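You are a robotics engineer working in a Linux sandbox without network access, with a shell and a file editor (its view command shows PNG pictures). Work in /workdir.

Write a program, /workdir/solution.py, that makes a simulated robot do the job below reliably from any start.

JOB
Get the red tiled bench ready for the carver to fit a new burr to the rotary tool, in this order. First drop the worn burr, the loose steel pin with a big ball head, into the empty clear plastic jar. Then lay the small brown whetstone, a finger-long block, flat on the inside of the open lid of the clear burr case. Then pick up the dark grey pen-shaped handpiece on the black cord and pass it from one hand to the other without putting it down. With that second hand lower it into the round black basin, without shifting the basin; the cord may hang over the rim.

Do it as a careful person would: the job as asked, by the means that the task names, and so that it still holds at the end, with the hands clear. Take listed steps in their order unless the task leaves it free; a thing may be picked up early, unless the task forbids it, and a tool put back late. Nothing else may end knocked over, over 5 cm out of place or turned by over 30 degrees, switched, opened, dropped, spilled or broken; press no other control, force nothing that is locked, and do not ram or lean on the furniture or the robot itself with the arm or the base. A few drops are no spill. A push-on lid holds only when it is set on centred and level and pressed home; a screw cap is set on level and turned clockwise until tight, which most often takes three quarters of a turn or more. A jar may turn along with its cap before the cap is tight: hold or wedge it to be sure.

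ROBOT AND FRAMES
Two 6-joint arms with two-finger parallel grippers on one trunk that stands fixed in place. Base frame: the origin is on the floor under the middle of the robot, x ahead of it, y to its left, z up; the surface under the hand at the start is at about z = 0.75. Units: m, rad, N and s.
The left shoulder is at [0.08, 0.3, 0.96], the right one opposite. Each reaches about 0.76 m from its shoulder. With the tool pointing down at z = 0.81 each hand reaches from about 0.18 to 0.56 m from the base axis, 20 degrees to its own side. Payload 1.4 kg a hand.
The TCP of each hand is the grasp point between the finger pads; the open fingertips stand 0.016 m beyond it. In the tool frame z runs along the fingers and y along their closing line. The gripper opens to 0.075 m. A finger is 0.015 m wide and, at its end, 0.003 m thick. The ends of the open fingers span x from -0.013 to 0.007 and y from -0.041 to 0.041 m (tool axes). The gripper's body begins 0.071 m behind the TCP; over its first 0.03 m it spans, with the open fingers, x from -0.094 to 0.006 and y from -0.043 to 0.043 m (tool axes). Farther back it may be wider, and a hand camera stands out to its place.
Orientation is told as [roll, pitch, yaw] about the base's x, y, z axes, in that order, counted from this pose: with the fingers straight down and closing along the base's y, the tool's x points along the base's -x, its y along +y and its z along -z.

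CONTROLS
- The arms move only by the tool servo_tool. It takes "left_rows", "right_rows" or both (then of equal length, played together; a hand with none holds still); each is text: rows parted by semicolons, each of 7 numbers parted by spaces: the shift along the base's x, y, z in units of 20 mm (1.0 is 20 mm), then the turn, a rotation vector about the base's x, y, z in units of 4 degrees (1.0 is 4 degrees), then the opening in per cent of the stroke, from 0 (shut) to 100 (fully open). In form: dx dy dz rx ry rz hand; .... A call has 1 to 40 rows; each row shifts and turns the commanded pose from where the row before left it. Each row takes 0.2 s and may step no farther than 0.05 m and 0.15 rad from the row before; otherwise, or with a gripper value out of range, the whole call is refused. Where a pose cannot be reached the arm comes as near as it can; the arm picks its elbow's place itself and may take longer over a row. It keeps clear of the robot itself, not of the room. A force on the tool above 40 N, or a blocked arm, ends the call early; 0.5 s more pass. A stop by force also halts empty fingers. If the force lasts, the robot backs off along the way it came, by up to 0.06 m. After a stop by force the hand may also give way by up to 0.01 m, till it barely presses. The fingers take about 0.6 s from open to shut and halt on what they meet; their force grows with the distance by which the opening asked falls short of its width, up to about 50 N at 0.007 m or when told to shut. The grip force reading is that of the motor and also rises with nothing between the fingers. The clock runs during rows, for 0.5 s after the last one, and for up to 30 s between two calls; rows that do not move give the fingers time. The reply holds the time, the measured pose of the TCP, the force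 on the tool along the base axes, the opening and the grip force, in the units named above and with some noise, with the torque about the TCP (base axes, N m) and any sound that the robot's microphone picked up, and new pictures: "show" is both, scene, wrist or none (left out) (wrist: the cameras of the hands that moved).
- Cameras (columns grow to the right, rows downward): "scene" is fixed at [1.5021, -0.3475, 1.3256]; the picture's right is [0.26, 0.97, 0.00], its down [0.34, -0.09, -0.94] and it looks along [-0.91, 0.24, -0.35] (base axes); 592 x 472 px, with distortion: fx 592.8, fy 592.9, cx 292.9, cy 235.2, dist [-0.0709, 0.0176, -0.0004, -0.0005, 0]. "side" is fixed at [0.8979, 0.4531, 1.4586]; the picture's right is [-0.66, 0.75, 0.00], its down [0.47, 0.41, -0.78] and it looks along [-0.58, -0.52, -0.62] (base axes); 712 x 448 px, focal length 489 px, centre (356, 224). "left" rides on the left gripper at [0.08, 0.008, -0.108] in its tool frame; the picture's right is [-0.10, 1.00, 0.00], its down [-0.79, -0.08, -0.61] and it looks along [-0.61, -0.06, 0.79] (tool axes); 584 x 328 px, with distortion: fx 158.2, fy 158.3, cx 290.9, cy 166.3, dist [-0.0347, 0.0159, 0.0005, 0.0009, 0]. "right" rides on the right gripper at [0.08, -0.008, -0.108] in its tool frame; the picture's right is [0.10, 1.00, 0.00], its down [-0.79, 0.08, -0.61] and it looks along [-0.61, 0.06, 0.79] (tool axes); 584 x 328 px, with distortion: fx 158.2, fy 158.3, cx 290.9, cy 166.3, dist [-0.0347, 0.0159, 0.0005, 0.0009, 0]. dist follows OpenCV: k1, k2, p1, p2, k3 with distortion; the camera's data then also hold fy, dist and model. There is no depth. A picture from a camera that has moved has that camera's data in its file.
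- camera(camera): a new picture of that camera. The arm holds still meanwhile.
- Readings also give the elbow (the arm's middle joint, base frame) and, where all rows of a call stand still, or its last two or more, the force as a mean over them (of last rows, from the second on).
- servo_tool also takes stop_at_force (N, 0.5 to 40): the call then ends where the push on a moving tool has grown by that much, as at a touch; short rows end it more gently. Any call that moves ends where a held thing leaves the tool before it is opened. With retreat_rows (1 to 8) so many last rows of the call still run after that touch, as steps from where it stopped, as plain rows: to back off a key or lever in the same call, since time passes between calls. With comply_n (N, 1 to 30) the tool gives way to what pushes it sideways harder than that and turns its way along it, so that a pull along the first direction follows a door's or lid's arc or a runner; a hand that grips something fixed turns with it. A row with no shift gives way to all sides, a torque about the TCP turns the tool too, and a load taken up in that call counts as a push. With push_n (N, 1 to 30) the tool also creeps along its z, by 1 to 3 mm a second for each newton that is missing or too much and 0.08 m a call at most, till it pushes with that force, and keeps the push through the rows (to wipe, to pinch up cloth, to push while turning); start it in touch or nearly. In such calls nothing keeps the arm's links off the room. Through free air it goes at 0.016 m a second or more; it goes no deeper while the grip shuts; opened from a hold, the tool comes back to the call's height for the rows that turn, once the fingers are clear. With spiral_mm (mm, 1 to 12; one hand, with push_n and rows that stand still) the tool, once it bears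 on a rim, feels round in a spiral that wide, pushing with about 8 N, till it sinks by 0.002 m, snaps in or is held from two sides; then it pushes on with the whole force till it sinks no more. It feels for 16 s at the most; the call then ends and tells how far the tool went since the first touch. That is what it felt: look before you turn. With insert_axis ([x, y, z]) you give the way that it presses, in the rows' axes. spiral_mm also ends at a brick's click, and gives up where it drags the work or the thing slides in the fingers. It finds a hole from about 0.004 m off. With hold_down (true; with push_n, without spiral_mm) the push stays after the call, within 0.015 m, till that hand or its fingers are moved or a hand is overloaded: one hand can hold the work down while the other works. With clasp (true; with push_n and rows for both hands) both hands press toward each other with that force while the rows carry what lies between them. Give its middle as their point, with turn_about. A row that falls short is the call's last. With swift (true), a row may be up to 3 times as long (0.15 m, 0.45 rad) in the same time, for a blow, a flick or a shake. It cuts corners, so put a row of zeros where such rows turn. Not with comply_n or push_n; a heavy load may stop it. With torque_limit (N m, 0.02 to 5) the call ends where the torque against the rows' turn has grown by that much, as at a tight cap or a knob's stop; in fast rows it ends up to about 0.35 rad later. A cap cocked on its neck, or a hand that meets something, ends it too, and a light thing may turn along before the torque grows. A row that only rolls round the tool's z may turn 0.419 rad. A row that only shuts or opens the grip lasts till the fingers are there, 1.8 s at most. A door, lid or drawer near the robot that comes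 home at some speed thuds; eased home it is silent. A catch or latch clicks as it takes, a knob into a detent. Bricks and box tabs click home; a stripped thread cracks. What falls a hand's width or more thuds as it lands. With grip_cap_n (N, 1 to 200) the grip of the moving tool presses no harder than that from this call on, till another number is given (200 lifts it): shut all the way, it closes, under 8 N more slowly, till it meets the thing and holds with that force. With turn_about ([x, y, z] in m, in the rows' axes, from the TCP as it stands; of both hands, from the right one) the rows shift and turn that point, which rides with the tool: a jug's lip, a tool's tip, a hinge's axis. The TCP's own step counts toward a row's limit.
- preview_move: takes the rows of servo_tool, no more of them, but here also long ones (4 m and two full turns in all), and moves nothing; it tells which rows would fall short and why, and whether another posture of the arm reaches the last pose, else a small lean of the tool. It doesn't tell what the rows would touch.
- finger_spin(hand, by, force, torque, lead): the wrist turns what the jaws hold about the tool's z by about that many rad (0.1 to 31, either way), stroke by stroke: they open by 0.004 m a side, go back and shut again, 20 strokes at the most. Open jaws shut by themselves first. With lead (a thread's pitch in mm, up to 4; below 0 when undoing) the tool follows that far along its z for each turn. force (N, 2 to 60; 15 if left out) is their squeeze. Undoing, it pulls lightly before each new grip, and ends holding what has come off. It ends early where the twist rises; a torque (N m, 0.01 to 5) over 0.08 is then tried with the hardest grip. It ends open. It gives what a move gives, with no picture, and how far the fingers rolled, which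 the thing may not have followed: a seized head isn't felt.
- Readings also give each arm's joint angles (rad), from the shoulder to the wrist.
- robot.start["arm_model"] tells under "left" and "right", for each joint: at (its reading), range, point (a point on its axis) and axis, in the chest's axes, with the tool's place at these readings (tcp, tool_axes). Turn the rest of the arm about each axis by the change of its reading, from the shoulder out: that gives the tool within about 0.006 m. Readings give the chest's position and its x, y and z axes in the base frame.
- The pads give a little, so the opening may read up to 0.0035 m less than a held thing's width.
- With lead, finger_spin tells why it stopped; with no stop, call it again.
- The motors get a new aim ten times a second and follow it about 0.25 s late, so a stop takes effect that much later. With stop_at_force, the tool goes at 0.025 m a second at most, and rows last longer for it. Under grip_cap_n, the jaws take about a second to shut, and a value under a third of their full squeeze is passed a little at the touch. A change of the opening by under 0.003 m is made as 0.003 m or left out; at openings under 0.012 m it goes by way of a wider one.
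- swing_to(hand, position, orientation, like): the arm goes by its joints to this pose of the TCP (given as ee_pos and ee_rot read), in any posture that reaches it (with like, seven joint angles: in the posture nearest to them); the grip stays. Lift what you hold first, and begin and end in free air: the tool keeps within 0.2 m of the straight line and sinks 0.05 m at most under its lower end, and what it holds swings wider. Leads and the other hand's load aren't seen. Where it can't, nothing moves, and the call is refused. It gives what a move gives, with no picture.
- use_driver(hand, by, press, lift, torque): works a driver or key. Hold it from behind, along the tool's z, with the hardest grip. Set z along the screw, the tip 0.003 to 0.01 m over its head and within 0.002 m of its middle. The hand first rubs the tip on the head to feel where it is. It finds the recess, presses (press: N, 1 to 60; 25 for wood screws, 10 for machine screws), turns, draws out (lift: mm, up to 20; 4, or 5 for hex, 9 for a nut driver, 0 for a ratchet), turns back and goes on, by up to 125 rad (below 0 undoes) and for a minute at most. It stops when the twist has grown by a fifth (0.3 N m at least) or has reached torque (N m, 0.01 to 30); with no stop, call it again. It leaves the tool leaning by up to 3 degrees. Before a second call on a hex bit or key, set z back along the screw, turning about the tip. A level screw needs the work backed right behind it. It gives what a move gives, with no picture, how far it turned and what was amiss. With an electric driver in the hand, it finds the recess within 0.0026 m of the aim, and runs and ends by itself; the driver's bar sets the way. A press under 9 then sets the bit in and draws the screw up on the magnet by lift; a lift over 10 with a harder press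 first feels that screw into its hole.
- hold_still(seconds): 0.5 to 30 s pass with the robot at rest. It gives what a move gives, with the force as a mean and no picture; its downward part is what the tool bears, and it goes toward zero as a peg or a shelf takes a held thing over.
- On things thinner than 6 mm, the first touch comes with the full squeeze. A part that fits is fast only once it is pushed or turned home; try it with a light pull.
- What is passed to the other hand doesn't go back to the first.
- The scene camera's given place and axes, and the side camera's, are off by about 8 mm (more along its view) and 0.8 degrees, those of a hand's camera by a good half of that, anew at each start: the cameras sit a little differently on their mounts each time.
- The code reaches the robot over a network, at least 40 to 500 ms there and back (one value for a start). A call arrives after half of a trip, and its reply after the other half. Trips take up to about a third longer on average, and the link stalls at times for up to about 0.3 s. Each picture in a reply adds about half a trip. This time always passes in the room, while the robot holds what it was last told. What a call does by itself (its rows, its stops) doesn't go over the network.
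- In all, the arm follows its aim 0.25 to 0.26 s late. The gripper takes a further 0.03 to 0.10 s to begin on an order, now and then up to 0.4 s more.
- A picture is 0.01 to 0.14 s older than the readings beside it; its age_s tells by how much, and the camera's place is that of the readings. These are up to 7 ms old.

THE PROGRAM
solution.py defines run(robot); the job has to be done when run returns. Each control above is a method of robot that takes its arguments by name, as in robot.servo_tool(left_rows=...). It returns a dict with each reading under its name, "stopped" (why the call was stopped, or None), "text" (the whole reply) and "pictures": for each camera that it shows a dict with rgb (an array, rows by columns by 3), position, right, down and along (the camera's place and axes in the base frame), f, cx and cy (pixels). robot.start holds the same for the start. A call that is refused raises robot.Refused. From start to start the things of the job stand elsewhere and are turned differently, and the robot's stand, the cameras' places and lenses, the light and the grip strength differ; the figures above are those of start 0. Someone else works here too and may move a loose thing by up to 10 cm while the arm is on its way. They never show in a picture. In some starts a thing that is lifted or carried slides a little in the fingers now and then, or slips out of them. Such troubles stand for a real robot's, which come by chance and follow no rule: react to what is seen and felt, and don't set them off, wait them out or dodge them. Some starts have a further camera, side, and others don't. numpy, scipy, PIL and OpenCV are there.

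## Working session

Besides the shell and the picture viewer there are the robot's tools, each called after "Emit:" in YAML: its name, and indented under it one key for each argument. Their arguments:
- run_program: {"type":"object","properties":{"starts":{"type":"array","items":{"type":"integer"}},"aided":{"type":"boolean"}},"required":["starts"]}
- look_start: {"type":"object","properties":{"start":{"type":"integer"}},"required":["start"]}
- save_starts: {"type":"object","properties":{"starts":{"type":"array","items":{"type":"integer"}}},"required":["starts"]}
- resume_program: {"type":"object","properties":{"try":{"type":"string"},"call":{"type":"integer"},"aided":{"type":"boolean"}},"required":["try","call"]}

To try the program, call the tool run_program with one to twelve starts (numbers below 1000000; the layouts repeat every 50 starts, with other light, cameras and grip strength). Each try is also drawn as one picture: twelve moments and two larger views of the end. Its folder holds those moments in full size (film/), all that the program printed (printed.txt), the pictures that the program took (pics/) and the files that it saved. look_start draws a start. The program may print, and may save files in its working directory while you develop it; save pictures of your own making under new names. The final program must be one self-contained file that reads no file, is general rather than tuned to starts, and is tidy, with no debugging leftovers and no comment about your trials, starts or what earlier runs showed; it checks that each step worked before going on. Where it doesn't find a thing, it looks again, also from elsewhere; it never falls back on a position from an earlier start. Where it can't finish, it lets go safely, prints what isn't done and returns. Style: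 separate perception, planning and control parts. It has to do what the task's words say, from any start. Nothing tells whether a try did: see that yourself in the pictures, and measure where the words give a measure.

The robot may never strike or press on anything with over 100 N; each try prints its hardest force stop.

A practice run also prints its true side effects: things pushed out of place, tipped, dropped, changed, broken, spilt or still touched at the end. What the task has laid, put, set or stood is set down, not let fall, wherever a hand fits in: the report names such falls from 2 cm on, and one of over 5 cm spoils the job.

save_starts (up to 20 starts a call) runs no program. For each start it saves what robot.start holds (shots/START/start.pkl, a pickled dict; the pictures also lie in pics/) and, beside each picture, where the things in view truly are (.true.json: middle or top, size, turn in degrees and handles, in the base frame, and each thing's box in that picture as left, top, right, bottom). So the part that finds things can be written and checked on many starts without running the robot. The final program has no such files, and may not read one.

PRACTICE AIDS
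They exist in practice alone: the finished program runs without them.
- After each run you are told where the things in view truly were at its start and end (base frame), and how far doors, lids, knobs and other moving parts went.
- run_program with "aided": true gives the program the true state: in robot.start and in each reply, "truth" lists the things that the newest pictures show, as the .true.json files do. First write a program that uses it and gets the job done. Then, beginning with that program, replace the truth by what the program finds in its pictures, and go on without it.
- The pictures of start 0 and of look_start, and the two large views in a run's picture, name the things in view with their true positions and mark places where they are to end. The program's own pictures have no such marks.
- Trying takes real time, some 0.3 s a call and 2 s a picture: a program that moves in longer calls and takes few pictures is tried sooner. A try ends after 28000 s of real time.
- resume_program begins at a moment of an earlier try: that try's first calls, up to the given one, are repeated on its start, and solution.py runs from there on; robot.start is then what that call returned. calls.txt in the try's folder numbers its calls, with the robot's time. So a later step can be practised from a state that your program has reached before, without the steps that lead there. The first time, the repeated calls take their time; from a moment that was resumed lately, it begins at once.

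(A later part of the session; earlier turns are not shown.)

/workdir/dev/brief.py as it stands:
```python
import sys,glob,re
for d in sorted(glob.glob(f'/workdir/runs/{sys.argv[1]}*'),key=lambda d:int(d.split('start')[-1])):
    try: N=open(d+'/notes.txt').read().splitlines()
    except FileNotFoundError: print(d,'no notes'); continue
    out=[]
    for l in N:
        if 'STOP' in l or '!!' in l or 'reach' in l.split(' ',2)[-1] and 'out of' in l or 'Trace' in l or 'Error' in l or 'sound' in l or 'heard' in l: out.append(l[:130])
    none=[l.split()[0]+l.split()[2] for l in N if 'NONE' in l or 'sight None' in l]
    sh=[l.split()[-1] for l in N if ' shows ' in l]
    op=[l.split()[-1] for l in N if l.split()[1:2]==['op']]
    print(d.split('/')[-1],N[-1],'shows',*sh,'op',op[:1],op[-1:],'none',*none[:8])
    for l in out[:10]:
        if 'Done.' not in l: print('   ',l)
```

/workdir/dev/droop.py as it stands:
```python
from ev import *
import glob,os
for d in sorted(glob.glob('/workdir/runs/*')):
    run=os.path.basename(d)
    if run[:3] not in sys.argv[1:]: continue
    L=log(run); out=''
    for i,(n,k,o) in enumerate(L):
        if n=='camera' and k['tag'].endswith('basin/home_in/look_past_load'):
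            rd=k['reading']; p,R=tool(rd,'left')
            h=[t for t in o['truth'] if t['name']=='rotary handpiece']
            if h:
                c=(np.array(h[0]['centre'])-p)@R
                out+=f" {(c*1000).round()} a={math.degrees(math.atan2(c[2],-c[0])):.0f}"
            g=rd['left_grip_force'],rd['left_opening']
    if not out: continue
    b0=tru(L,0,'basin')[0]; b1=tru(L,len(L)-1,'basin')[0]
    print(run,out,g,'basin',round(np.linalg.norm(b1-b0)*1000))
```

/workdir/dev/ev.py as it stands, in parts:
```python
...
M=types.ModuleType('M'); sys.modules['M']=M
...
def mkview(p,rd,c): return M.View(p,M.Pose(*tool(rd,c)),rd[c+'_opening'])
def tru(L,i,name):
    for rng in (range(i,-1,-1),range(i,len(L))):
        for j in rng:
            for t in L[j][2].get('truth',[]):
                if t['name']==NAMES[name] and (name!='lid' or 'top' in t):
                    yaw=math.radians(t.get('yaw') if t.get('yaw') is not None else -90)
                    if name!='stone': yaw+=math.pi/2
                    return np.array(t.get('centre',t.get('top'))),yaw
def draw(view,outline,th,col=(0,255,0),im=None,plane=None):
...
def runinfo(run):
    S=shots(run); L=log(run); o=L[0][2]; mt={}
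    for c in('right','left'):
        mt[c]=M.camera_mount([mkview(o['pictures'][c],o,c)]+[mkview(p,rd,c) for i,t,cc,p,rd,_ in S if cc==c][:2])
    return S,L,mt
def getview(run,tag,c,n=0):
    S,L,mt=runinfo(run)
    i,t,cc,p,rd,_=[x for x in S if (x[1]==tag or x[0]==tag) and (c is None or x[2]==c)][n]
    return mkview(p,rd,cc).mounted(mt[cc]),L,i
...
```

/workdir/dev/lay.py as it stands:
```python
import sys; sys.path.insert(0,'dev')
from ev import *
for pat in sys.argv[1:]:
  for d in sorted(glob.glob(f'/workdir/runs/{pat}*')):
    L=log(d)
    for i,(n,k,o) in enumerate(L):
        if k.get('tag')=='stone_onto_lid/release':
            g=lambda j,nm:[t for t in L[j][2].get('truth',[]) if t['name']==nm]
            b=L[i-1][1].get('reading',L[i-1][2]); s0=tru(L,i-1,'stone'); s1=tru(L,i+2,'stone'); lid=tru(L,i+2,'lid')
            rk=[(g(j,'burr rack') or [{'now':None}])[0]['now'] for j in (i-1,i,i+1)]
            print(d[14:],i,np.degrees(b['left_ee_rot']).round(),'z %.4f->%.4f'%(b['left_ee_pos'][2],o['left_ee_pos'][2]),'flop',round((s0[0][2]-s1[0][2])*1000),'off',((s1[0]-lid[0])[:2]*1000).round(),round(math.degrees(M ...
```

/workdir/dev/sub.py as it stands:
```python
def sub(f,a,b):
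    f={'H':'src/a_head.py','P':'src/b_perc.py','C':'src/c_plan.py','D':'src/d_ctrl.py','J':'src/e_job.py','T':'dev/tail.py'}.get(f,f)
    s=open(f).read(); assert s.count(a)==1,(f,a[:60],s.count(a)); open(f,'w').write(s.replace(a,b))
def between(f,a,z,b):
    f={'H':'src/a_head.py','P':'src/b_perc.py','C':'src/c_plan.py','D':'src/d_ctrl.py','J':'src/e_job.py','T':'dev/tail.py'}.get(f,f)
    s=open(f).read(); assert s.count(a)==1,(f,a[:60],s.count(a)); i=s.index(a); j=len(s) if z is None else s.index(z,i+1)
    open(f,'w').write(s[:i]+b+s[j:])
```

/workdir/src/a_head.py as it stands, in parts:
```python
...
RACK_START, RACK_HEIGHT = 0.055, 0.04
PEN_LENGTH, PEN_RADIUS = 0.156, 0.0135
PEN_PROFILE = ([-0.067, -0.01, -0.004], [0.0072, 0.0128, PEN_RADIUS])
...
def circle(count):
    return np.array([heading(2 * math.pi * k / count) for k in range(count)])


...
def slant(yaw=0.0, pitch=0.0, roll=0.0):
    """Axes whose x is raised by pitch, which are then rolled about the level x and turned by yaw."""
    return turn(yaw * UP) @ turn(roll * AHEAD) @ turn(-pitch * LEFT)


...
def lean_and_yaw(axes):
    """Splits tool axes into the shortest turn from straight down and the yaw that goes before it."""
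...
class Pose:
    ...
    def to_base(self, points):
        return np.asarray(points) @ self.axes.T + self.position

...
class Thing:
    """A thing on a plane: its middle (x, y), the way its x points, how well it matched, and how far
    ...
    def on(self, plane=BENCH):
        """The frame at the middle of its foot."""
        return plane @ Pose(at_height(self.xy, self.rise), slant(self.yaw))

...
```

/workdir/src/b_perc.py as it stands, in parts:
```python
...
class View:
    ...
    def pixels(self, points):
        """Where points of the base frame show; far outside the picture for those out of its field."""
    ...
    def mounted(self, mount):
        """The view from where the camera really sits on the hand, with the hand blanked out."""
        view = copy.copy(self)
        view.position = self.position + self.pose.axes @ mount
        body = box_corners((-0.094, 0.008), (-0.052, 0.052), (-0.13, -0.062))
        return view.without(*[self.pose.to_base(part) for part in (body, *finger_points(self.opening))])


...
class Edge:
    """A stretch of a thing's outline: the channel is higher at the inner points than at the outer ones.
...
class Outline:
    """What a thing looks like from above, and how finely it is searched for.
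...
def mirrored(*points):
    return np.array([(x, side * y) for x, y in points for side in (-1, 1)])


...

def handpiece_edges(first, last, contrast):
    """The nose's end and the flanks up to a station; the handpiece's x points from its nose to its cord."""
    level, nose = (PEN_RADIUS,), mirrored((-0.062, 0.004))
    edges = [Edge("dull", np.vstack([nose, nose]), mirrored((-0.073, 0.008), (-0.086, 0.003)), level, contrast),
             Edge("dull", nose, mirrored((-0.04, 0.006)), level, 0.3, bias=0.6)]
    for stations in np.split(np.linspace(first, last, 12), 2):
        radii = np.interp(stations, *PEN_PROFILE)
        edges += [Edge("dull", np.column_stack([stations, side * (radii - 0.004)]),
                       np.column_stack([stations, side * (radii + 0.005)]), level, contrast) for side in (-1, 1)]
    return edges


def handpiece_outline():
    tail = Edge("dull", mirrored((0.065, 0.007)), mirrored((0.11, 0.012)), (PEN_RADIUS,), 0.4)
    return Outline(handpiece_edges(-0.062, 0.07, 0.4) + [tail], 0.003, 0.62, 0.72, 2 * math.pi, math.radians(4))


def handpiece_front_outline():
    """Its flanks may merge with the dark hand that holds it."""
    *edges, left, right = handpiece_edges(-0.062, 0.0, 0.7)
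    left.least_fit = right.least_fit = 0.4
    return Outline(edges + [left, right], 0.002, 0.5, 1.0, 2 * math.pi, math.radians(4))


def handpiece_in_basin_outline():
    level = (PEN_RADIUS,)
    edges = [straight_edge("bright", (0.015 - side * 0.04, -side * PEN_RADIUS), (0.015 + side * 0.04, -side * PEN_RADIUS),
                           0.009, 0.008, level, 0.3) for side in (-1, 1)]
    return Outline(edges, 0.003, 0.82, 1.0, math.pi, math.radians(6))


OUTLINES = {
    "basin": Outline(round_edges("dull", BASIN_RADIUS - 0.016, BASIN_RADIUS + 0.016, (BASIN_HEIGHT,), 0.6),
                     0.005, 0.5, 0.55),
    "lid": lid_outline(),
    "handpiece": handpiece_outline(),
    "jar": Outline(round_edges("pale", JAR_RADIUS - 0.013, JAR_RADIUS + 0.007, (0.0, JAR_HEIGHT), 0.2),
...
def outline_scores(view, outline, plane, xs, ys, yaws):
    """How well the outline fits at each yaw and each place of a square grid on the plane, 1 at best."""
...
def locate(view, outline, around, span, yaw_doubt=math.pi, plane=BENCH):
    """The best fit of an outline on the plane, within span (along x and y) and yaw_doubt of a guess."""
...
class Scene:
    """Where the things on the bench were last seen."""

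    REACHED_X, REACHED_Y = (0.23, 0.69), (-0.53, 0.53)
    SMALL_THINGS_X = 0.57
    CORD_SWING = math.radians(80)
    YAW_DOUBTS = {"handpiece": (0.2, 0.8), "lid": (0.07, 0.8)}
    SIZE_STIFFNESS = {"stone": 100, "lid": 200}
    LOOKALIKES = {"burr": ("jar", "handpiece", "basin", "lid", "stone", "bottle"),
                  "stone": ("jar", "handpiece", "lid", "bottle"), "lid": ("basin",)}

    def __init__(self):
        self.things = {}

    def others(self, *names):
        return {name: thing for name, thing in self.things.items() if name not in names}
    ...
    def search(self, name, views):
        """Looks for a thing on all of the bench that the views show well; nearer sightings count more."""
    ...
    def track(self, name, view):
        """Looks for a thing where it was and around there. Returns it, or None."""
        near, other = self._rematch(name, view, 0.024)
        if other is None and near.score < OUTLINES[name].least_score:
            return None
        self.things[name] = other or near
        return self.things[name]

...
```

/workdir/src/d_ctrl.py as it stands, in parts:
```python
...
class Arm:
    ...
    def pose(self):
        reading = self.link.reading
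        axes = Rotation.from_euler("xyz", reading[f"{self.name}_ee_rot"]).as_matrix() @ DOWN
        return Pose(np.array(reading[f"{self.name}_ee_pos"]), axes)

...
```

```bash
cd /workdir/dev && python brief.py 015; python hh.py 015; python lay.py 015; python droop.py 015; grep -n "sight\|!!\|handpiece" ../runs/015_start26/notes.txt ../runs/015_start32/notes.txt | cut -d: -f3- | cut -c1-150
```

```text
015_start7 time 297.3 calls 161 shows 1.0 False:0.34 False:0.87 True:0.83 1.0 op ['0.0281'] ['0.0253'] none
015_start15 time 286.6 calls 159 shows 1.0 False:0.33 True:0.96 1.0 op ['0.0281'] ['0.0255'] none
015_start20 time 232.0 calls 162 shows 1.0 False:0.26 True:0.92 1.0 op ['0.0281'] ['0.0255'] none
015_start22 time 229.7 calls 158 shows 1.0 False:0.37 True:0.99 1.0 op ['0.028'] ['0.0258'] none
015_start26 time 276.5 calls 183 shows 1.0 False:0.37 True:0.96 1.0 op ['0.0281'] ['0.0259'] none 137None 139None
    139 !! Setback in passing the handpiece and lowering it into the basin: the second hand can't make out the handpiece.
015_start30 time 241.1 calls 157 shows 1.0 False:0.38 True:0.97 1.0 op ['0.0282'] ['0.0255'] none
015_start32 time 284.9 calls 184 shows 1.0 False:0.36 True:0.99 1.0 op ['0.0284'] ['0.0261'] none 129handpiece
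    120 !! Setback in passing the handpiece and lowering it into the basin: the handpiece isn't in the right hand.
015_start35 time 229.3 calls 149 shows 1.0 False:0.37 True:0.96 1.0 op ['0.0281'] ['0.0255'] none
015_start15 pushed [ 0. -0.  0.] close [ 0. -0.  0.] gap 29 [-28. -31. -13.] [  7.  33. -37.] tcp [-64.   7.  17.] rot [ 63.  -9. -18.]
015_start20 pushed [ 0. -0.  0.] close [ 0. -0.  0.] gap 35 [-30. -31. -16.] [  6.  35. -43.] tcp [-76.  16.  19.] rot [ 65. -11. -22.]
015_start22 pushed [ 0. -0. -0.] close [ 0. -1. -0.] gap 37 [-43. -31. -28.] [  6.  26. -19.] tcp [-77. -16.  15.] rot [ 66. -14. -29.]
015_start26 pushed [-120.   21.    2.] close [ 0. -0. -0.] gap 40 [-30. -31. -16.] [  6.  35. -43.] tcp [-85.   9.  23.] rot [ 64. -12. -21.]
015_start30 pushed [ 0. -0.  0.] close [ 0.  0. -0.] gap 31 [-40. -31. -25.] [  7.  33. -37.] tcp [-75.  11.  10.] rot [ 64.  -9. -18.]
015_start32 pushed [ 0. -0. -0.] close [-0.  0.  0.] gap 23 [-33. -31. -19.] [  6.  25. -16.] tcp [-58. -19.  13.] rot [ 67. -16. -33.]
015_start35 pushed [ 0. -0.  0.] close [ 0.  0. -0.] gap 17 [-33. -31. -19.] [  7.  33. -37.] tcp [-64.  -1.   8.] rot [ 67. -16. -33.]
015_start7 pushed [-0.  0. -0.] close [ 0. -0. -0.] gap 16 [-46. -31. -31.] [  5.  28. -25.] tcp [-71.  -4.  -1.] rot [ 68. -17. -36.]
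015_start15 94 [  0. -12. -91.] z 0.7694->0.7695 flop 0 off [-3. -4.] 2 [38.7, 38.6, 38.6] F 3.3
015_start20 87 [  0. -12. -90.] z 0.7734->0.7737 flop 1 off [-3.  4.] -1 [38.7, 38.7, 38.7] F 1.8
015_start22 87 [  0. -12. -87.] z 0.7739->0.7738 flop 0 off [-1.  3.] 1 [38.7, 38.7, 38.7] F 1.4
015_start26 87 [  5. -32. -88.] z 0.7761->0.7742 flop 0 off [-4. -3.] 2 [38.7, 38.6, 38.6] F 3.3
015_start30 90 [  0. -12. -94.] z 0.7721->0.7731 flop 0 off [-2. -1.] -2 [38.6, 38.6, 38.6] F 4.7
015_start32 96 [  0. -32. -88.] z 0.7711->0.7716 flop 0 off [-1. -7.] 2 [38.7, 38.7, 38.7] F 2.5
015_start35 86 [  2. -12. -91.] z 0.7717->0.7724 flop 0 off [0. 2.] -1 [38.7, 38.2, 38.2] F 2.3
015_start7 94 [  1. -12. -96.] z 0.7706->0.7707 flop 0 off [ -2. -14.] -1 [38.7, 38.6, 38.6] F 3.1
015_start15  [-15.  -2.   2.] a=8 [-15.  -3.   1.] a=5 (57.6, 0.0255) basin 0
015_start20  [-10.   4.  12.] a=49 [-12.   8.  13.] a=48 (51.0, 0.0255) basin 1
015_start22  [-13.  -1.   3.] a=15 (58.5, 0.0258) basin 0
015_start26  [-13.   0.   7.] a=27 [-13.   3.   7.] a=29 (50.3, 0.0259) basin 0
015_start30  [-11.   5.   7.] a=32 [-11.   7.   7.] a=32 (58.7, 0.0255) basin 0
015_start32  [-13.  -2.   5.] a=21 (52.8, 0.0261) basin 0
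015_start35  [-13.   2.   5.] a=20 [-13.   5.   6.] a=26 (51.1, 0.0255) basin 0
015_start7  [-9. -0. -4.] a=-25 [-10.  -0.  -5.] a=-27 (60.4, 0.0253) basin 0
20 search handpiece [ 0.535 -0.152] 5 s=0.91 rise=0 err=[-5.  8.] 5
94 track handpiece pick/find/spot [ 0.537 -0.162] 5 s=0.92 rise=0 err=[-3. -2.] 5
96 track handpiece pick/home_in [ 0.551 -0.158] 7 s=0.82 rise=0 err=[11.  2.] 7
98 track handpiece pick/home_in [ 0.552 -0.159] 6 s=0.83 rise=0 err=[12.  1.] 6
122 sight at [-29.   4.  48.] moved [-25.   5. -26.] axis [7. 9.]
125 sight at [-31.  -7.  53.] moved [-28.  -6.  21.] axis [1. 7.]
129 sight at [-14.  -0.  12.] moved [-14.  -5.  14.] axis [2. 3.]
133 sight at [-10.   2.  -8.] moved [-4.  1. -4.] axis [ 2. -4.]
137 sight None
139 sight None
139 !! Setback in passing the handpiece and lowering it into the basin: the second hand can't make out the handpiece.
149 sight at [ 21. -11.  60.] moved [ 22. -18. -17.] axis [ 4. 12.]
151 sight at [-6. -3. 36.] moved [-0.  1.  2.] axis [ 0. 13.]
154 sight at [-3. -0. -3.] moved [0. 1. 1.] axis [-0. 16.]
182 !! Done.
20 search handpiece [ 0.609 -0.15 ] 1 s=0.86 rise=0 err=[19. 10.] 1
103 track handpiece pick/find/spot [ 0.638 -0.148] 3 s=0.72 rise=0 err=[48. 12.] 3
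105 track handpiece pick/home_in [ 0.635 -0.16 ] -0 s=0.72 rise=0 err=[45.  0.] -0
107 track handpiece pick/home_in [ 0.645 -0.162] 0 s=0.72 rise=0 err=[55. -2.] 0
120 !! Setback in passing the handpiece and lowering it into the basin: the handpiece isn't in the right hand.
129 track handpiece pick/find/spot NONE
131 track handpiece pick/find/spot [ 0.594 -0.15 ] 14 s=0.96 rise=0 err=[11. 11.] -0
133 track handpiece pick/home_in [ 0.585 -0.154] 12 s=0.85 rise=0 err=[2. 7.] -2
152 sight at [-1. 26. 67.] moved [-1. 21. -7.] axis [-1. 10.]
154 sight at [-8. -2. 35.] moved [-1.  1.  1.] axis [-1. 10.]
156 sight at [-4.  1.  1.] moved [-2.  0.  4.] axis [ 1. 12.]
183 !! Done.
```

```bash
cd /workdir/dev && python - <<'EOF'
from ev import *
ims=[]
for run,i in [('015_start32',103),('015_start32',105),('015_start32',107),('015_start32',129)]:
    v,L,i=getview(run,i,None)
    c,yaw=tru(L,i,'handpiece')
    o=M.OUTLINES['handpiece']
    th=M.locate(v,o,M.Thing(c[:2]+(.045,0),yaw),0.024,0.2)
    t2=M.locate(v,o,M.Thing(c[:2],yaw),0.02,0.2)
    im=draw(v,o,th); im=draw(v,o,t2,(0,255,255),im)
    print(i,((th.xy-c[:2])*1000).round(),th.score,((t2.xy-c[:2])*1000).round(),t2.score)
    m=v.pixels(c).astype(int); x0=np.clip(m[0]-120,0,584-240); y0=np.clip(m[1]-110,0,328-180)
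    ims.append(cv2.resize(im[y0:y0+180,x0:x0+240],None,fx=2.5,fy=2.5,interpolation=cv2.INTER_NEAREST))
cv2.imwrite('/workdir/dev/g1.png',np.vstack([np.hstack(ims[:2]),np.hstack(ims[2:])])[...,::-1])
ims=[]
for i in (122,125,129,133,137,139):
    v,L,i=getview('015_start26',i,None); ims.append(v.picture['rgb'])
cv2.imwrite('/workdir/dev/g2.png',np.vstack([np.hstack(ims[k:k+2]) for k in(0,2,4)])[...,::-1])
EOF
```

```text
103 [49. 12.] 0.7208123803138733 [16. 12.] 0.6093334555625916
105 [44.  0.] 0.73405921459198 [21.  3.] 0.7020581364631653
107 [55. -2.] 0.7319374084472656 [4. 6.] 0.7573113441467285
129 [19. 14.] 0.511871337890625 [19. 14.] 0.511871337890625
```

View /workdir/dev/g1.png

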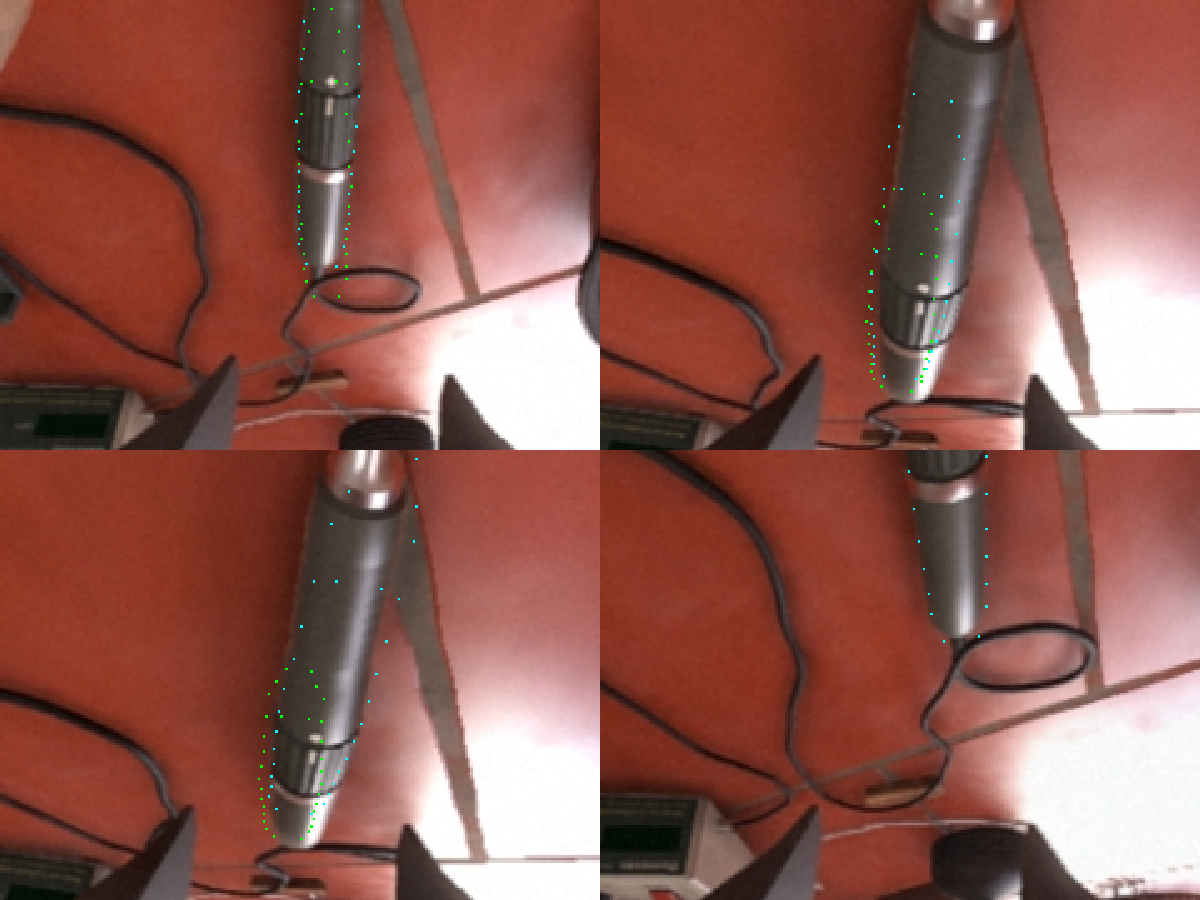

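View /workdir/dev/g2.png

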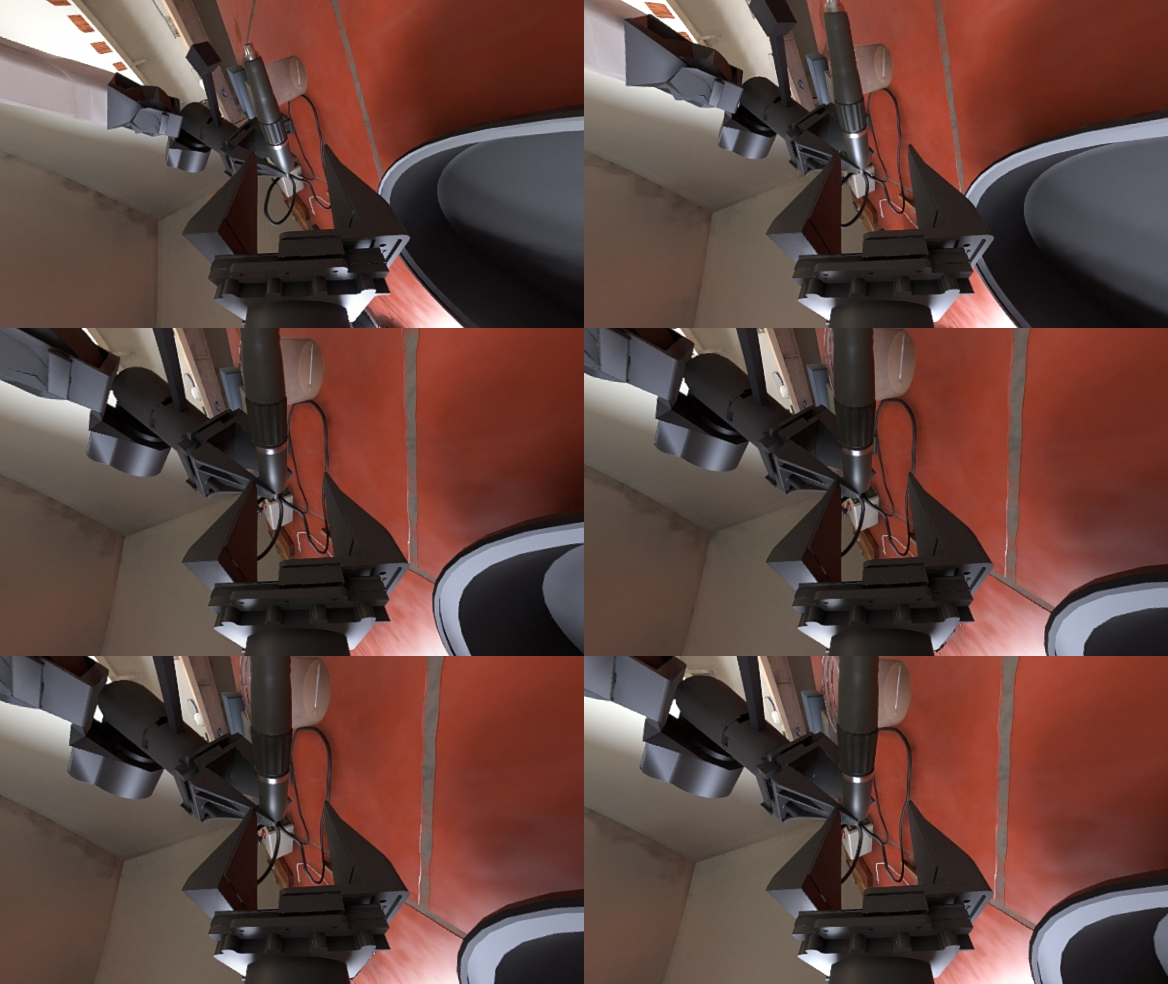

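```bash
cd /workdir/dev && cat t_sight.py; cat > t_ring.py <<'EOF'
from ev import *
import glob,os
runs=[os.path.basename(d) for d in sorted(glob.glob('/workdir/runs/*')) if os.path.basename(d)[:3] in ('012','013','015')]
strips=[]
for run in runs[::1]:
    S,L,mt=runinfo(run)
    for kind in('basin/pick/find/spot','basin/pick/home_in'):
        x=[x for x in S if x[1].endswith(kind)]
        if not x: continue
        i,t,cc,p,rd,_=x[0]
        v=mkview(p,rd,cc).mounted(mt[cc]); c,yaw=tru(L,i,'handpiece')
        th=M.locate(v,M.OUTLINES['handpiece'],M.Thing(c[:2],yaw),0.024,0.2)
        xs=np.arange(-0.09,0.09,0.0005); ys=np.arange(-0.012,0.0121,0.001)
        G=np.array([[(a,b,M.PEN_RADIUS+math.sqrt(max(0,np.interp(a,*M.PEN_PROFILE)**2-b*b))) for a in xs] for b in ys])
        px=v.pixels(th.on().to_base(G)).astype(np.float32)
        im=cv2.remap(p['rgb'],px,None,cv2.INTER_LINEAR); im=cv2.resize(im,(540,25))
        for s in(0,0.02): im[:2,int((s+0.09)*3000)]=(0,255,0)
        strips.append(im)
n=len(strips)//2
cv2.imwrite('g1.png',np.hstack([np.vstack(strips[0:2*n:2]),np.vstack(strips[1:2*n:2])])[...,::-1])
EOF
python t_ring.py
```

```text
import sys; sys.path.insert(0,'dev')
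from ev import *
import warnings; warnings.simplefilter('ignore')
rng=np.random.default_rng(0)
st = np.linspace(-0.064, 0.006, 12); ra = np.interp(st, *M.PEN_PROFILE)
pts=np.array([(s, side * r, M.PEN_RADIUS) for side in (-1, 1) for s, r in zip(st, ra)])
ims=[]; t0=time.time(); cnt=0
for d in sorted(sum([glob.glob(f'/workdir/runs/{p}*') for p in sys.argv[1:]],[])):
    run=d[14:]; S=[x for x in runinfo(run)[0] if 'reach_for' in x[1]][:2]
    out=[]
    for k,x in enumerate(S):
        i=x[0]; v,L,_=getview(run,i,'left'); rd=L[i][1]['reading']; res=[]
        for t in range(3):
            g=M.Pose(np.array(rd['right_ee_pos'])+(-0.047,0,-0.0135)+(t>0)*rng.normal(0,.006,3),np.eye(3))
            p=M.sight_handpiece(v,g,0.045); cnt+=1
            res.append(None if p is None else v.pose.to_local(p.to_base((-0.038,0,M.PEN_RADIUS)))*1000)
            if t==0 and k==0:
                im=v.picture['rgb'].copy(); im=(255*(im/255.)**.6).astype(np.uint8)
                if p is not None:
                    for u,w in v.pixels(p.to_base(pts)): cv2.circle(im,(int(round(u)),int(round(w))),0,(0,255,0),-1)
                ims.append(cv2.resize(im[60:190,250:330],None,fx=1.6,fy=1.6))
        ok=[r for r in res if r is not None]
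        out.append(f'{len(ok)}/3 '+(f'{np.mean(ok,0).round()} ±{np.ptp(ok,axis=0).round()}' if ok else ''))
    if out: print(run,*out,sep=' | ')
print((time.time()-t0)/cnt)
save('/tmp/a.png',grid(ims,11))
```

View /workdir/dev/g1.png

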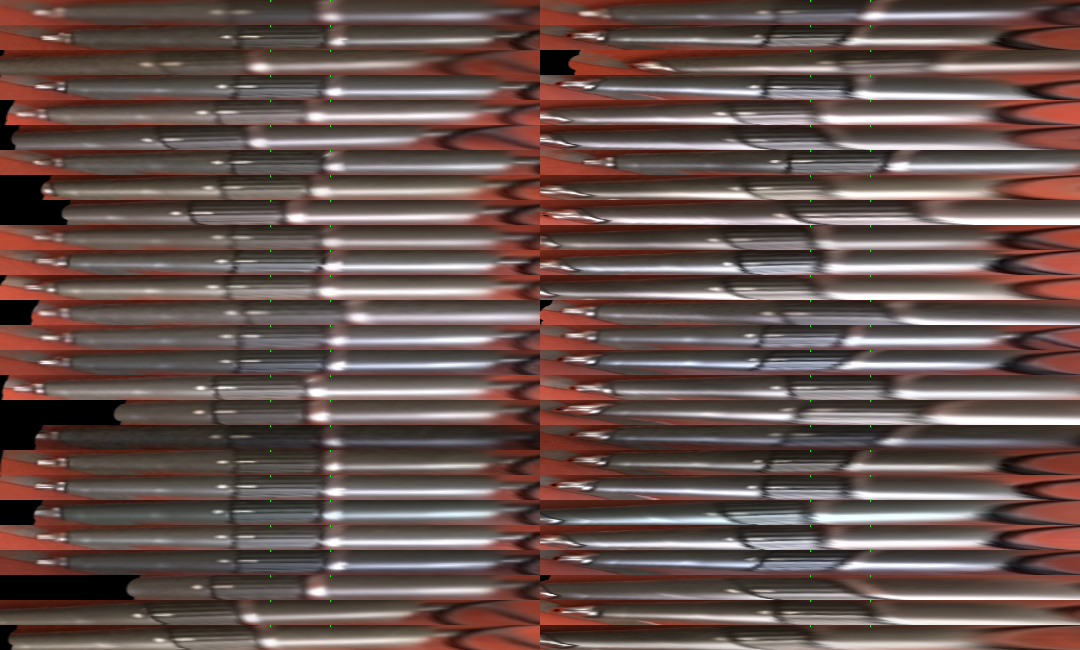

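```bash
cd /workdir/dev && cat > t_hp.py <<'EOF'
from ev import *
import glob,os,pickle
from multiprocessing import Pool
import warnings; warnings.simplefilter('ignore')
def job(run):
    S,L,mt=runinfo(run); out=[]; rng=np.random.default_rng(1)
    for i,t,cc,p,rd,_ in S:
        kind='vant' if t.endswith('basin/pick/find/spot') else 'near' if t.endswith('basin/pick/home_in') else 'surv' if 'survey' in t and cc=='right' else None
        if not kind: continue
        v=mkview(p,rd,cc).mounted(mt[cc]); c,yaw=tru(L,i,'handpiece')
        res=[]
        for dx in ((0,) if kind=='surv' else (0,0.04)):
            sc=M.Scene()
            if kind=='surv': sc.search('handpiece',[v]); th=sc.things.get('handpiece')
            else: sc.things['handpiece']=M.Thing(c[:2]+(dx,0.003),yaw); th=sc.track('handpiece',v)
            out.append((kind,run,i,None if th is None else (round(th.score,2),*((th.xy-c[:2])*1000).round(),round(math.degrees(th.yaw-yaw)))))
    return out
if __name__=='__main__':
    runs=[os.path.basename(d) for d in sorted(glob.glob('/workdir/runs/*')) if os.path.basename(d)[:3] in sys.argv[1:]]
    with Pool(2) as P: R=sum(P.map(job,runs),[])
    for kind in('surv','vant','near'):
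        r=[x for x in R if x[0]==kind]; A=np.array([x[3] for x in r if x[3]])
        print(kind,len(r),'none',len(r)-len(A),'min',A.min(0),'med',np.median(A,0),'max',A.max(0),'sd',A.std(0).round(2))
        for x in r:
            if (x[3] is None and kind!='surv') or x[3] and max(map(abs,x[3][1:3]))>(22 if kind!='near' else 15): print('  ',x[1],x[2],x[3] and [float(q) for q in x[3]])
EOF
time python t_hp.py 012 013 015 | cut -c1-170 | awk '/^  /{n++; if(n%3==0)print; next}{print}'
```

```text
surv 110 none 53 min [  0.75 -26.   -18.    -5.  ] med [0.86 1.   2.   0.  ] max [ 0.93 24.   10.    8.  ] sd [ 0.04 12.32  6.43  2.57]
vant 56 none 2 min [  0.71 -11.    -5.    -2.  ] med [0.89 6.   5.   1.  ] max [ 0.96 56.   12.    8.  ] sd [ 0.08 17.69  4.82  2.06]
   012_start19 95 [0.73, 26.0, 5.0, 1.0]
   012_start23 114 [0.77, 24.0, 0.0, 2.0]
   013_start28 114 [0.89, 29.0, 12.0, 0.0]
   015_start32 103 [0.72, 49.0, 12.0, 3.0]
   015_start32 129 None
near 80 none 0 min [  0.7 -24.   -2.   -5. ] med [ 0.82 12.    1.    0.  ] max [ 0.94 61.    9.    7.  ] sd [ 0.06 14.38  2.66  2.64]
   012_start19 97 [0.72, -24.0, 2.0, 1.0]
   012_start19 99 [0.8, 17.0, -0.0, 0.0]
   012_start33 114 [0.91, 16.0, 5.0, 2.0]
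   013_start25 90 [0.87, 17.0, 1.0, 1.0]
   013_start27 153 [0.86, 20.0, 3.0, -1.0]
   013_start27 155 [0.79, 22.0, 2.0, 0.0]
   013_start28 118 [0.83, 18.0, 8.0, 0.0]
   013_start32 237 [0.72, -19.0, 6.0, 1.0]
   015_start22 96 [0.74, 18.0, 4.0, 2.0]
   015_start32 105 [0.7, 21.0, 3.0, -1.0]
   015_start7 105 [0.86, 16.0, 1.0, 0.0]
real	0m27.906s
user	0m46.591s
sys	0m6.682s
```

```bash
cd /workdir/dev && cat > t_ring2.py <<'EOF'
from ev import *
import glob,os
runs=[os.path.basename(d) for d in sorted(glob.glob('/workdir/runs/*')) if os.path.basename(d)[:3] in sys.argv[1:]]
strips=[]
for run in runs:
    S,L,mt=runinfo(run)
    for i,t,cc,p,rd,_ in [x for x in S if x[1].endswith('basin/pick/look_past_load')]:
        v=mkview(p,rd,cc).mounted(mt[cc])
        tip=v.pose.to_base((0,0,M.TIP)); yaw=M.lean_and_yaw(v.pose.axes)[1]
        ax=np.cross(v.pose.axes[:,1],M.UP); yaw=math.atan2(ax[1],ax[0])
        F=M.Pose(tip,M.slant(yaw))
        xs=np.arange(-0.14,0.04,0.0005); ys=np.arange(-0.012,0.0121,0.001)
        G=np.array([[(a,b,M.PEN_RADIUS+math.sqrt(max(0,M.PEN_RADIUS**2-b*b))) for a in xs] for b in ys])
        px=v.pixels(F.to_base(G)).astype(np.float32)
        im=cv2.remap(p['rgb'],px,None,cv2.INTER_LINEAR); im=cv2.resize(im,(540,25))
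        for s in(-0.036,0.0): im[:4,int((s+0.14)*3000)]=(0,255,0)
        cv2.putText(im,run[:3]+run[9:]+' %d'%np.degrees(rd[cc+'_ee_rot'][1]),(2,18),0,0.4,(255,255,0))
        strips.append(im)
if len(strips)%2: strips.append(strips[0]*0)
n=len(strips)//2
cv2.imwrite('g1.png',np.hstack([np.vstack(strips[:n]),np.vstack(strips[n:])])[...,::-1])
EOF
python t_ring2.py 013 015
```

```text
(no output)
```

View /workdir/dev/g1.png

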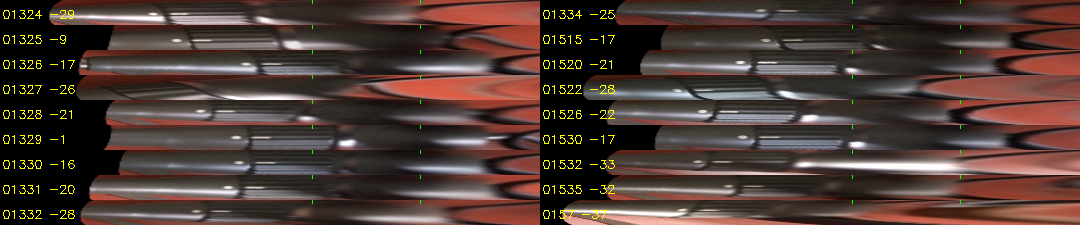

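```bash
cd /workdir && python - <<'EOF'
import sys; sys.path.insert(0,'dev')
from sub import *
between('P','def handpiece_edges(','def handpiece_in_basin_outline','''def handpiece_edges(first, last, contrast):
    """The nose's end, which may be out of the picture, the bright ring behind the collet, and the flanks
    between two stations; the handpiece's x points from its nose to its cord."""
    level, nose = (PEN_RADIUS,), mirrored((-0.062, 0.004))
    collet = np.array([(PEN_RING - gap, y) for gap in (0.003, 0.008, 0.02) for y in np.linspace(-0.008, 0.008, 5)])
    ring = Edge("dark", collet, collet * (0, 1) + (PEN_RING + 0.003, 0), (1.9 * PEN_RADIUS,), 0.3)
    edges = [Edge("dull", np.vstack([nose, nose]), mirrored((-0.073, 0.008), (-0.086, 0.003)), level, contrast, 0, 0.6),
             Edge("dull", nose, mirrored((-0.04, 0.006)), level, 0.3, 0.6, 0.6), ring]
    for stations in np.split(np.linspace(first, last, 12), 2):
        radii = np.interp(stations, *PEN_PROFILE)
        edges += [Edge("dull", np.column_stack([stations, side * (radii - 0.004)]),
                       np.column_stack([stations, side * (radii + 0.005)]), level, contrast) for side in (-1, 1)]
    return edges


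def handpiece_outline():
    tail = Edge("dull", mirrored((0.065, 0.007)), mirrored((0.11, 0.012)), (PEN_RADIUS,), 0.4, least_fit=0.5)
    return Outline(handpiece_edges(-0.05, 0.06, 0.4) + [tail], 0.003, 0.62, 0.72, 2 * math.pi, math.radians(4))


def handpiece_front_outline():
    """Its flanks may merge with the dark hand that holds it."""
    *edges, left, right = handpiece_edges(-0.062, 0.0, 0.7)
    left.least_fit = right.least_fit = 0.4
    return Outline(edges + [left, right], 0.002, 0.5, 1.0, 2 * math.pi, math.radians(4))


''')
sub('H','PEN_LENGTH, PEN_RADIUS = 0.156, 0.0135','PEN_LENGTH, PEN_RADIUS, PEN_RING = 0.156, 0.0135, 0.018')
sub('dev/t_hp.py',"'surv' if 'survey'","'bench' if t.endswith('basin/pick') else 'surv' if 'survey'")
sub('dev/t_hp.py',"('surv','vant','near')","('surv','vant','near','bench')")
sub('dev/t_hp.py',"(22 if kind!='near' else 15)","(26 if kind!='near' else 22)")
EOF
cd dev; time python t_hp.py 012 013 015 | cut -c1-170 | uniq
```

```text
surv 110 none 46 min [  0.73 -27.   -18.    -3.  ] med [0.85 0.   1.   0.  ] max [ 0.91 28.   10.    5.  ] sd [ 0.05 13.33  6.44  2.12]
   013_start26 19 [0.86, -27.0, -11.0, 3.0]
   013_start32 19 [0.73, 27.0, 1.0, 0.0]
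   013_start32 57 [0.74, 28.0, 2.0, 0.0]
   013_start32 95 [0.73, 28.0, 1.0, 0.0]
   013_start32 133 [0.73, 28.0, 2.0, 0.0]
vant 56 none 1 min [  0.64 -10.    -6.    -3.  ] med [ 0.89 -1.    5.    1.  ] max [ 0.95 55.   23.    5.  ] sd [ 0.06 10.99  5.63  2.04]
   013_start28 114 [0.89, 27.0, 13.0, 0.0]
   015_start32 129 None
   015_start32 129 [0.64, 55.0, 23.0, 3.0]
near 80 none 2 min [ 0.62 -9.   -4.   -3.  ] med [0.76 3.   2.   0.5 ] max [ 0.87 63.   13.    8.  ] sd [ 0.05 14.34  3.18  2.53]
   012_start21 116 [0.68, 44.0, -4.0, 6.0]
   013_start24 101 [0.71, 34.0, 6.0, 3.0]
   013_start24 103 [0.71, 30.0, 6.0, 5.0]
   013_start27 153 [0.71, 55.0, -0.0, 7.0]
   013_start27 155 [0.7, 53.0, -2.0, 8.0]
   013_start31 97 [0.7, 63.0, -1.0, 7.0]
   013_start32 235 [0.66, 29.0, 3.0, -2.0]
   015_start22 96 None
   015_start22 98 None
   015_start32 107 [0.73, 23.0, 5.0, -1.0]
   015_start32 133 [0.7, 26.0, 13.0, -1.0]
bench 54 none 1 min [ 0.63 -2.   -4.   -4.  ] med [ 0.76 15.    1.    1.  ] max [ 0.82 70.    9.    7.  ] sd [ 0.04 15.91  3.19  3.41]
   012_start19 112 None
   012_start33 128 [0.77, 53.0, 5.0, 2.0]
   013_start25 107 [0.74, 47.0, 1.0, 5.0]
   013_start25 107 [0.77, 33.0, 4.0, 2.0]
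   013_start27 167 [0.65, 28.0, 5.0, -1.0]
   013_start27 167 [0.7, 42.0, 4.0, 2.0]
   013_start28 127 [0.74, 51.0, 9.0, 2.0]
   013_start31 108 [0.74, 38.0, 4.0, 3.0]
   015_start20 108 [0.71, 41.0, -1.0, 6.0]
   015_start32 119 [0.7, 70.0, 4.0, 4.0]
   015_start7 116 [0.7, 46.0, -1.0, 1.0]
real	0m35.052s
user	1m0.032s
sys	0m6.886s
```

```bash
cd /workdir/dev && python - <<'EOF'
from ev import *
ims=[]
for run,i in [('012_start21',116),('013_start24',101),('013_start27',153),('013_start31',97),('015_start22',96),('015_start32',133),('012_start19',112),('012_start33',128),('013_start25',107),('013_start28',127),('015_start20',108),('015_start7',116)]:
    v,L,i=getview(run,i,None)
    c,yaw=tru(L,i,'handpiece')
    o=M.OUTLINES['handpiece']
    th=M.locate(v,o,M.Thing(c[:2],yaw),0.015,0.2)
    im=v.picture['rgb'].copy()
    fits=[]
    for e in o.edges:
        oo=M.replace(o,edges=[M.replace(e,least_fit=-1)])
        fits.append(M.outline_scores(v,oo,M.BENCH,th.xy[0]+np.array([0,.001]),th.xy[1]+np.array([0,.001]),[th.yaw])[0,0,0])
    print(run,i,((th.xy-c[:2])*1000).round(),round(th.score,2),np.round(fits,1))
    im=cv2.resize(im,None,fx=2,fy=2,interpolation=cv2.INTER_CUBIC)
    F=th.on()
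    for P in [(M.PEN_RING,y,1.9*M.PEN_RADIUS) for y in(-.008,.008)]+[(-.067,y,M.PEN_RADIUS) for y in(-.007,.007)]+[(.078,y,M.PEN_RADIUS) for y in(-.0135,.0135)]:
        u=v.pixels(F.to_base(P))*2+.5; cv2.circle(im,(int(u[0]),int(u[1])),1,(0,255,0),-1)
    ims.append(im[0:400,490:690])
cv2.imwrite('/workdir/dev/g1.png',np.vstack([np.hstack(ims[:6]),np.hstack(ims[6:])])[...,::-1])
EOF
```

```text
012_start21 116 [-1.  2.] 0.76 [0.9 1.  0.6 1.  0.9 1.  0.9 0. ]
013_start24 101 [10.  4.] 0.72 [0.8 0.9 0.3 0.9 0.8 1.  0.7 0.7]
013_start27 153 [9. 5.] 0.77 [0.8 1.  0.6 1.  0.9 1.  0.9 0. ]
013_start31 97 [10.  5.] 0.77 [0.8 1.  0.7 1.  0.9 1.  0.9 0. ]
015_start22 96 [2. 6.] 0.71 [ 0.3  0.9  0.7  1.   0.5  1.   0.6 -0. ]
015_start32 133 [4. 8.] 0.74 [1.  1.  0.3 1.  0.9 1.  0.8 0.3]
012_start19 112 [0. 1.] 0.71 [0.3 0.3 0.5 0.9 0.5 1.  0.8 0.7]
012_start33 128 [1. 7.] 0.77 [0.3 0.3 0.8 0.8 0.8 1.  0.9 1. ]
013_start25 107 [-3.  3.] 0.65 [0.3 0.3 0.1 0.8 0.7 1.  0.9 1. ]
013_start28 127 [9. 8.] 0.75 [0.3 0.3 0.5 1.  0.8 1.  0.9 0.9]
015_start20 108 [3. 0.] 0.76 [0.3 0.3 0.5 0.9 0.7 1.  0.9 1. ]
015_start7 116 [ 4. -2.] 0.68 [0.3 0.3 0.4 0.9 0.8 1.  0.9 0.3]
```

View /workdir/dev/g1.png

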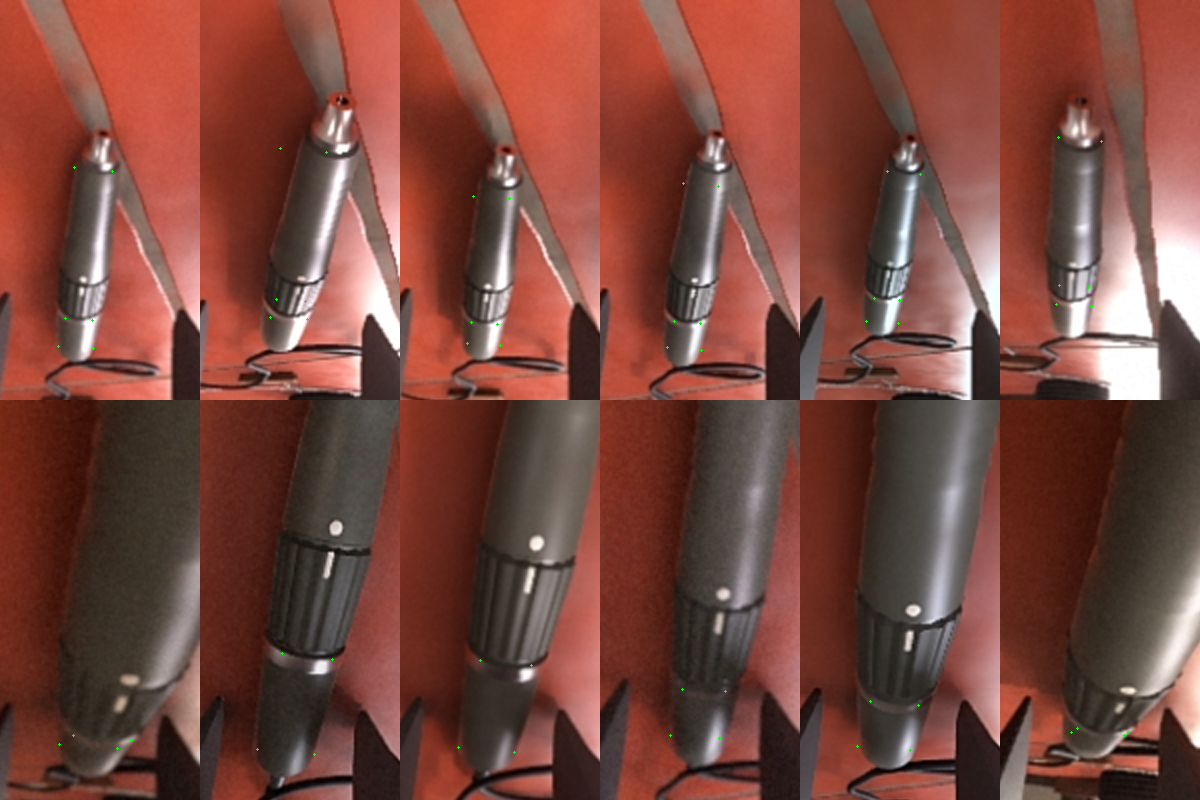

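```bash
cd /workdir && python - <<'EOF'
import sys; sys.path.insert(0,'dev')
from sub import *
between('P','def handpiece_edges(','def handpiece_in_basin_outline','''def handpiece_edges(last, contrast):
    """The nose's end, the bright ring behind the collet, and the flanks up to a station.

    The handpiece's x points from its nose to its cord.
    """
    level, nose = (PEN_RADIUS,), mirrored((-0.062, 0.004))
    collet = np.array([(PEN_RING - gap, y) for gap in (0.003, 0.008, 0.02) for y in np.linspace(-0.008, 0.008, 5)])
    edges = [Edge("dull", np.vstack([nose, nose]), mirrored((-0.073, 0.008), (-0.086, 0.003)), level, contrast, -0.15),
             Edge("dull", nose, mirrored((-0.04, 0.006)), level, 0.3, bias=0.6),
             Edge("dark", collet, collet * (0, 1) + (PEN_RING + 0.003, 0), (1.9 * PEN_RADIUS,), 0.2, least_fit=0.4)]
    for stations in np.split(np.linspace(-0.062, last, 12), 2):
        radii = np.interp(stations, *PEN_PROFILE)
        edges += [Edge("dull", np.column_stack([stations, side * (radii - 0.004)]),
                       np.column_stack([stations, side * (radii + 0.005)]), level, contrast) for side in (-1, 1)]
    return edges


def handpiece_outline():
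    tail = Edge("dull", mirrored((0.06, 0.003)), mirrored((0.1, 0.009)), (1.8 * PEN_RADIUS,), 0.3, least_fit=0.4)
    return Outline(handpiece_edges(0.066, 0.4) + [tail], 0.003, 0.64, 0.72, 2 * math.pi, math.radians(4))


def handpiece_front_outline():
    """Its flanks may merge with the dark hand that holds it."""
    *edges, left, right = handpiece_edges(0.0, 0.7)
    left.least_fit = right.least_fit = 0.4
    return Outline(edges + [left, right], 0.002, 0.5, 1.0, 2 * math.pi, math.radians(4))


''')
sub('P','SIZE_STIFFNESS = {"stone": 100, "lid": 200}','SIZE_STIFFNESS = {"stone": 100, "lid": 200, "handpiece": 100}')
sub('dev/t_hp.py',"('surv','vant','near','bench')","('surv','vant','near')")
sub('dev/t_hp.py',"'bench' if t.endswith('basin/pick') else ","")
sub('dev/t_hp.py',"else 22)","else 15)")
EOF
cd dev; time python t_hp.py 012 013 015 | cut -c1-170 | uniq
```

```text
surv 110 none 54 min [  0.74 -25.   -16.    -6.  ] med [ 0.86  0.    1.5  -2.  ] max [ 0.93 19.   11.    4.  ] sd [0.04 9.83 5.6  2.31]
vant 56 none 2 min [ 0.66 -8.   -6.   -4.  ] med [ 0.885  1.     5.    -0.5  ] max [ 0.94 45.   12.    5.  ] sd [ 0.09 13.12  5.    2.3 ]
   013_start24 99 [0.69, 33.0, 4.0, 5.0]
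   013_start24 99 [0.68, 36.0, 4.0, 4.0]
   013_start32 233 [0.66, 35.0, 12.0, 0.0]
   013_start32 233 [0.66, 36.0, 12.0, 1.0]
   015_start32 103 [0.66, 40.0, 12.0, 1.0]
   015_start32 103 [0.66, 45.0, 11.0, 1.0]
   015_start32 129 None
near 80 none 0 min [  0.73 -10.    -1.    -5.  ] med [ 0.84 -1.    3.   -0.5 ] max [ 0.91 20.    9.    5.  ] sd [0.05 5.73 2.44 2.12]
   015_start7 105 [0.87, 20.0, 4.0, 1.0]
real	0m53.482s
user	1m32.729s
sys	0m6.807s
```

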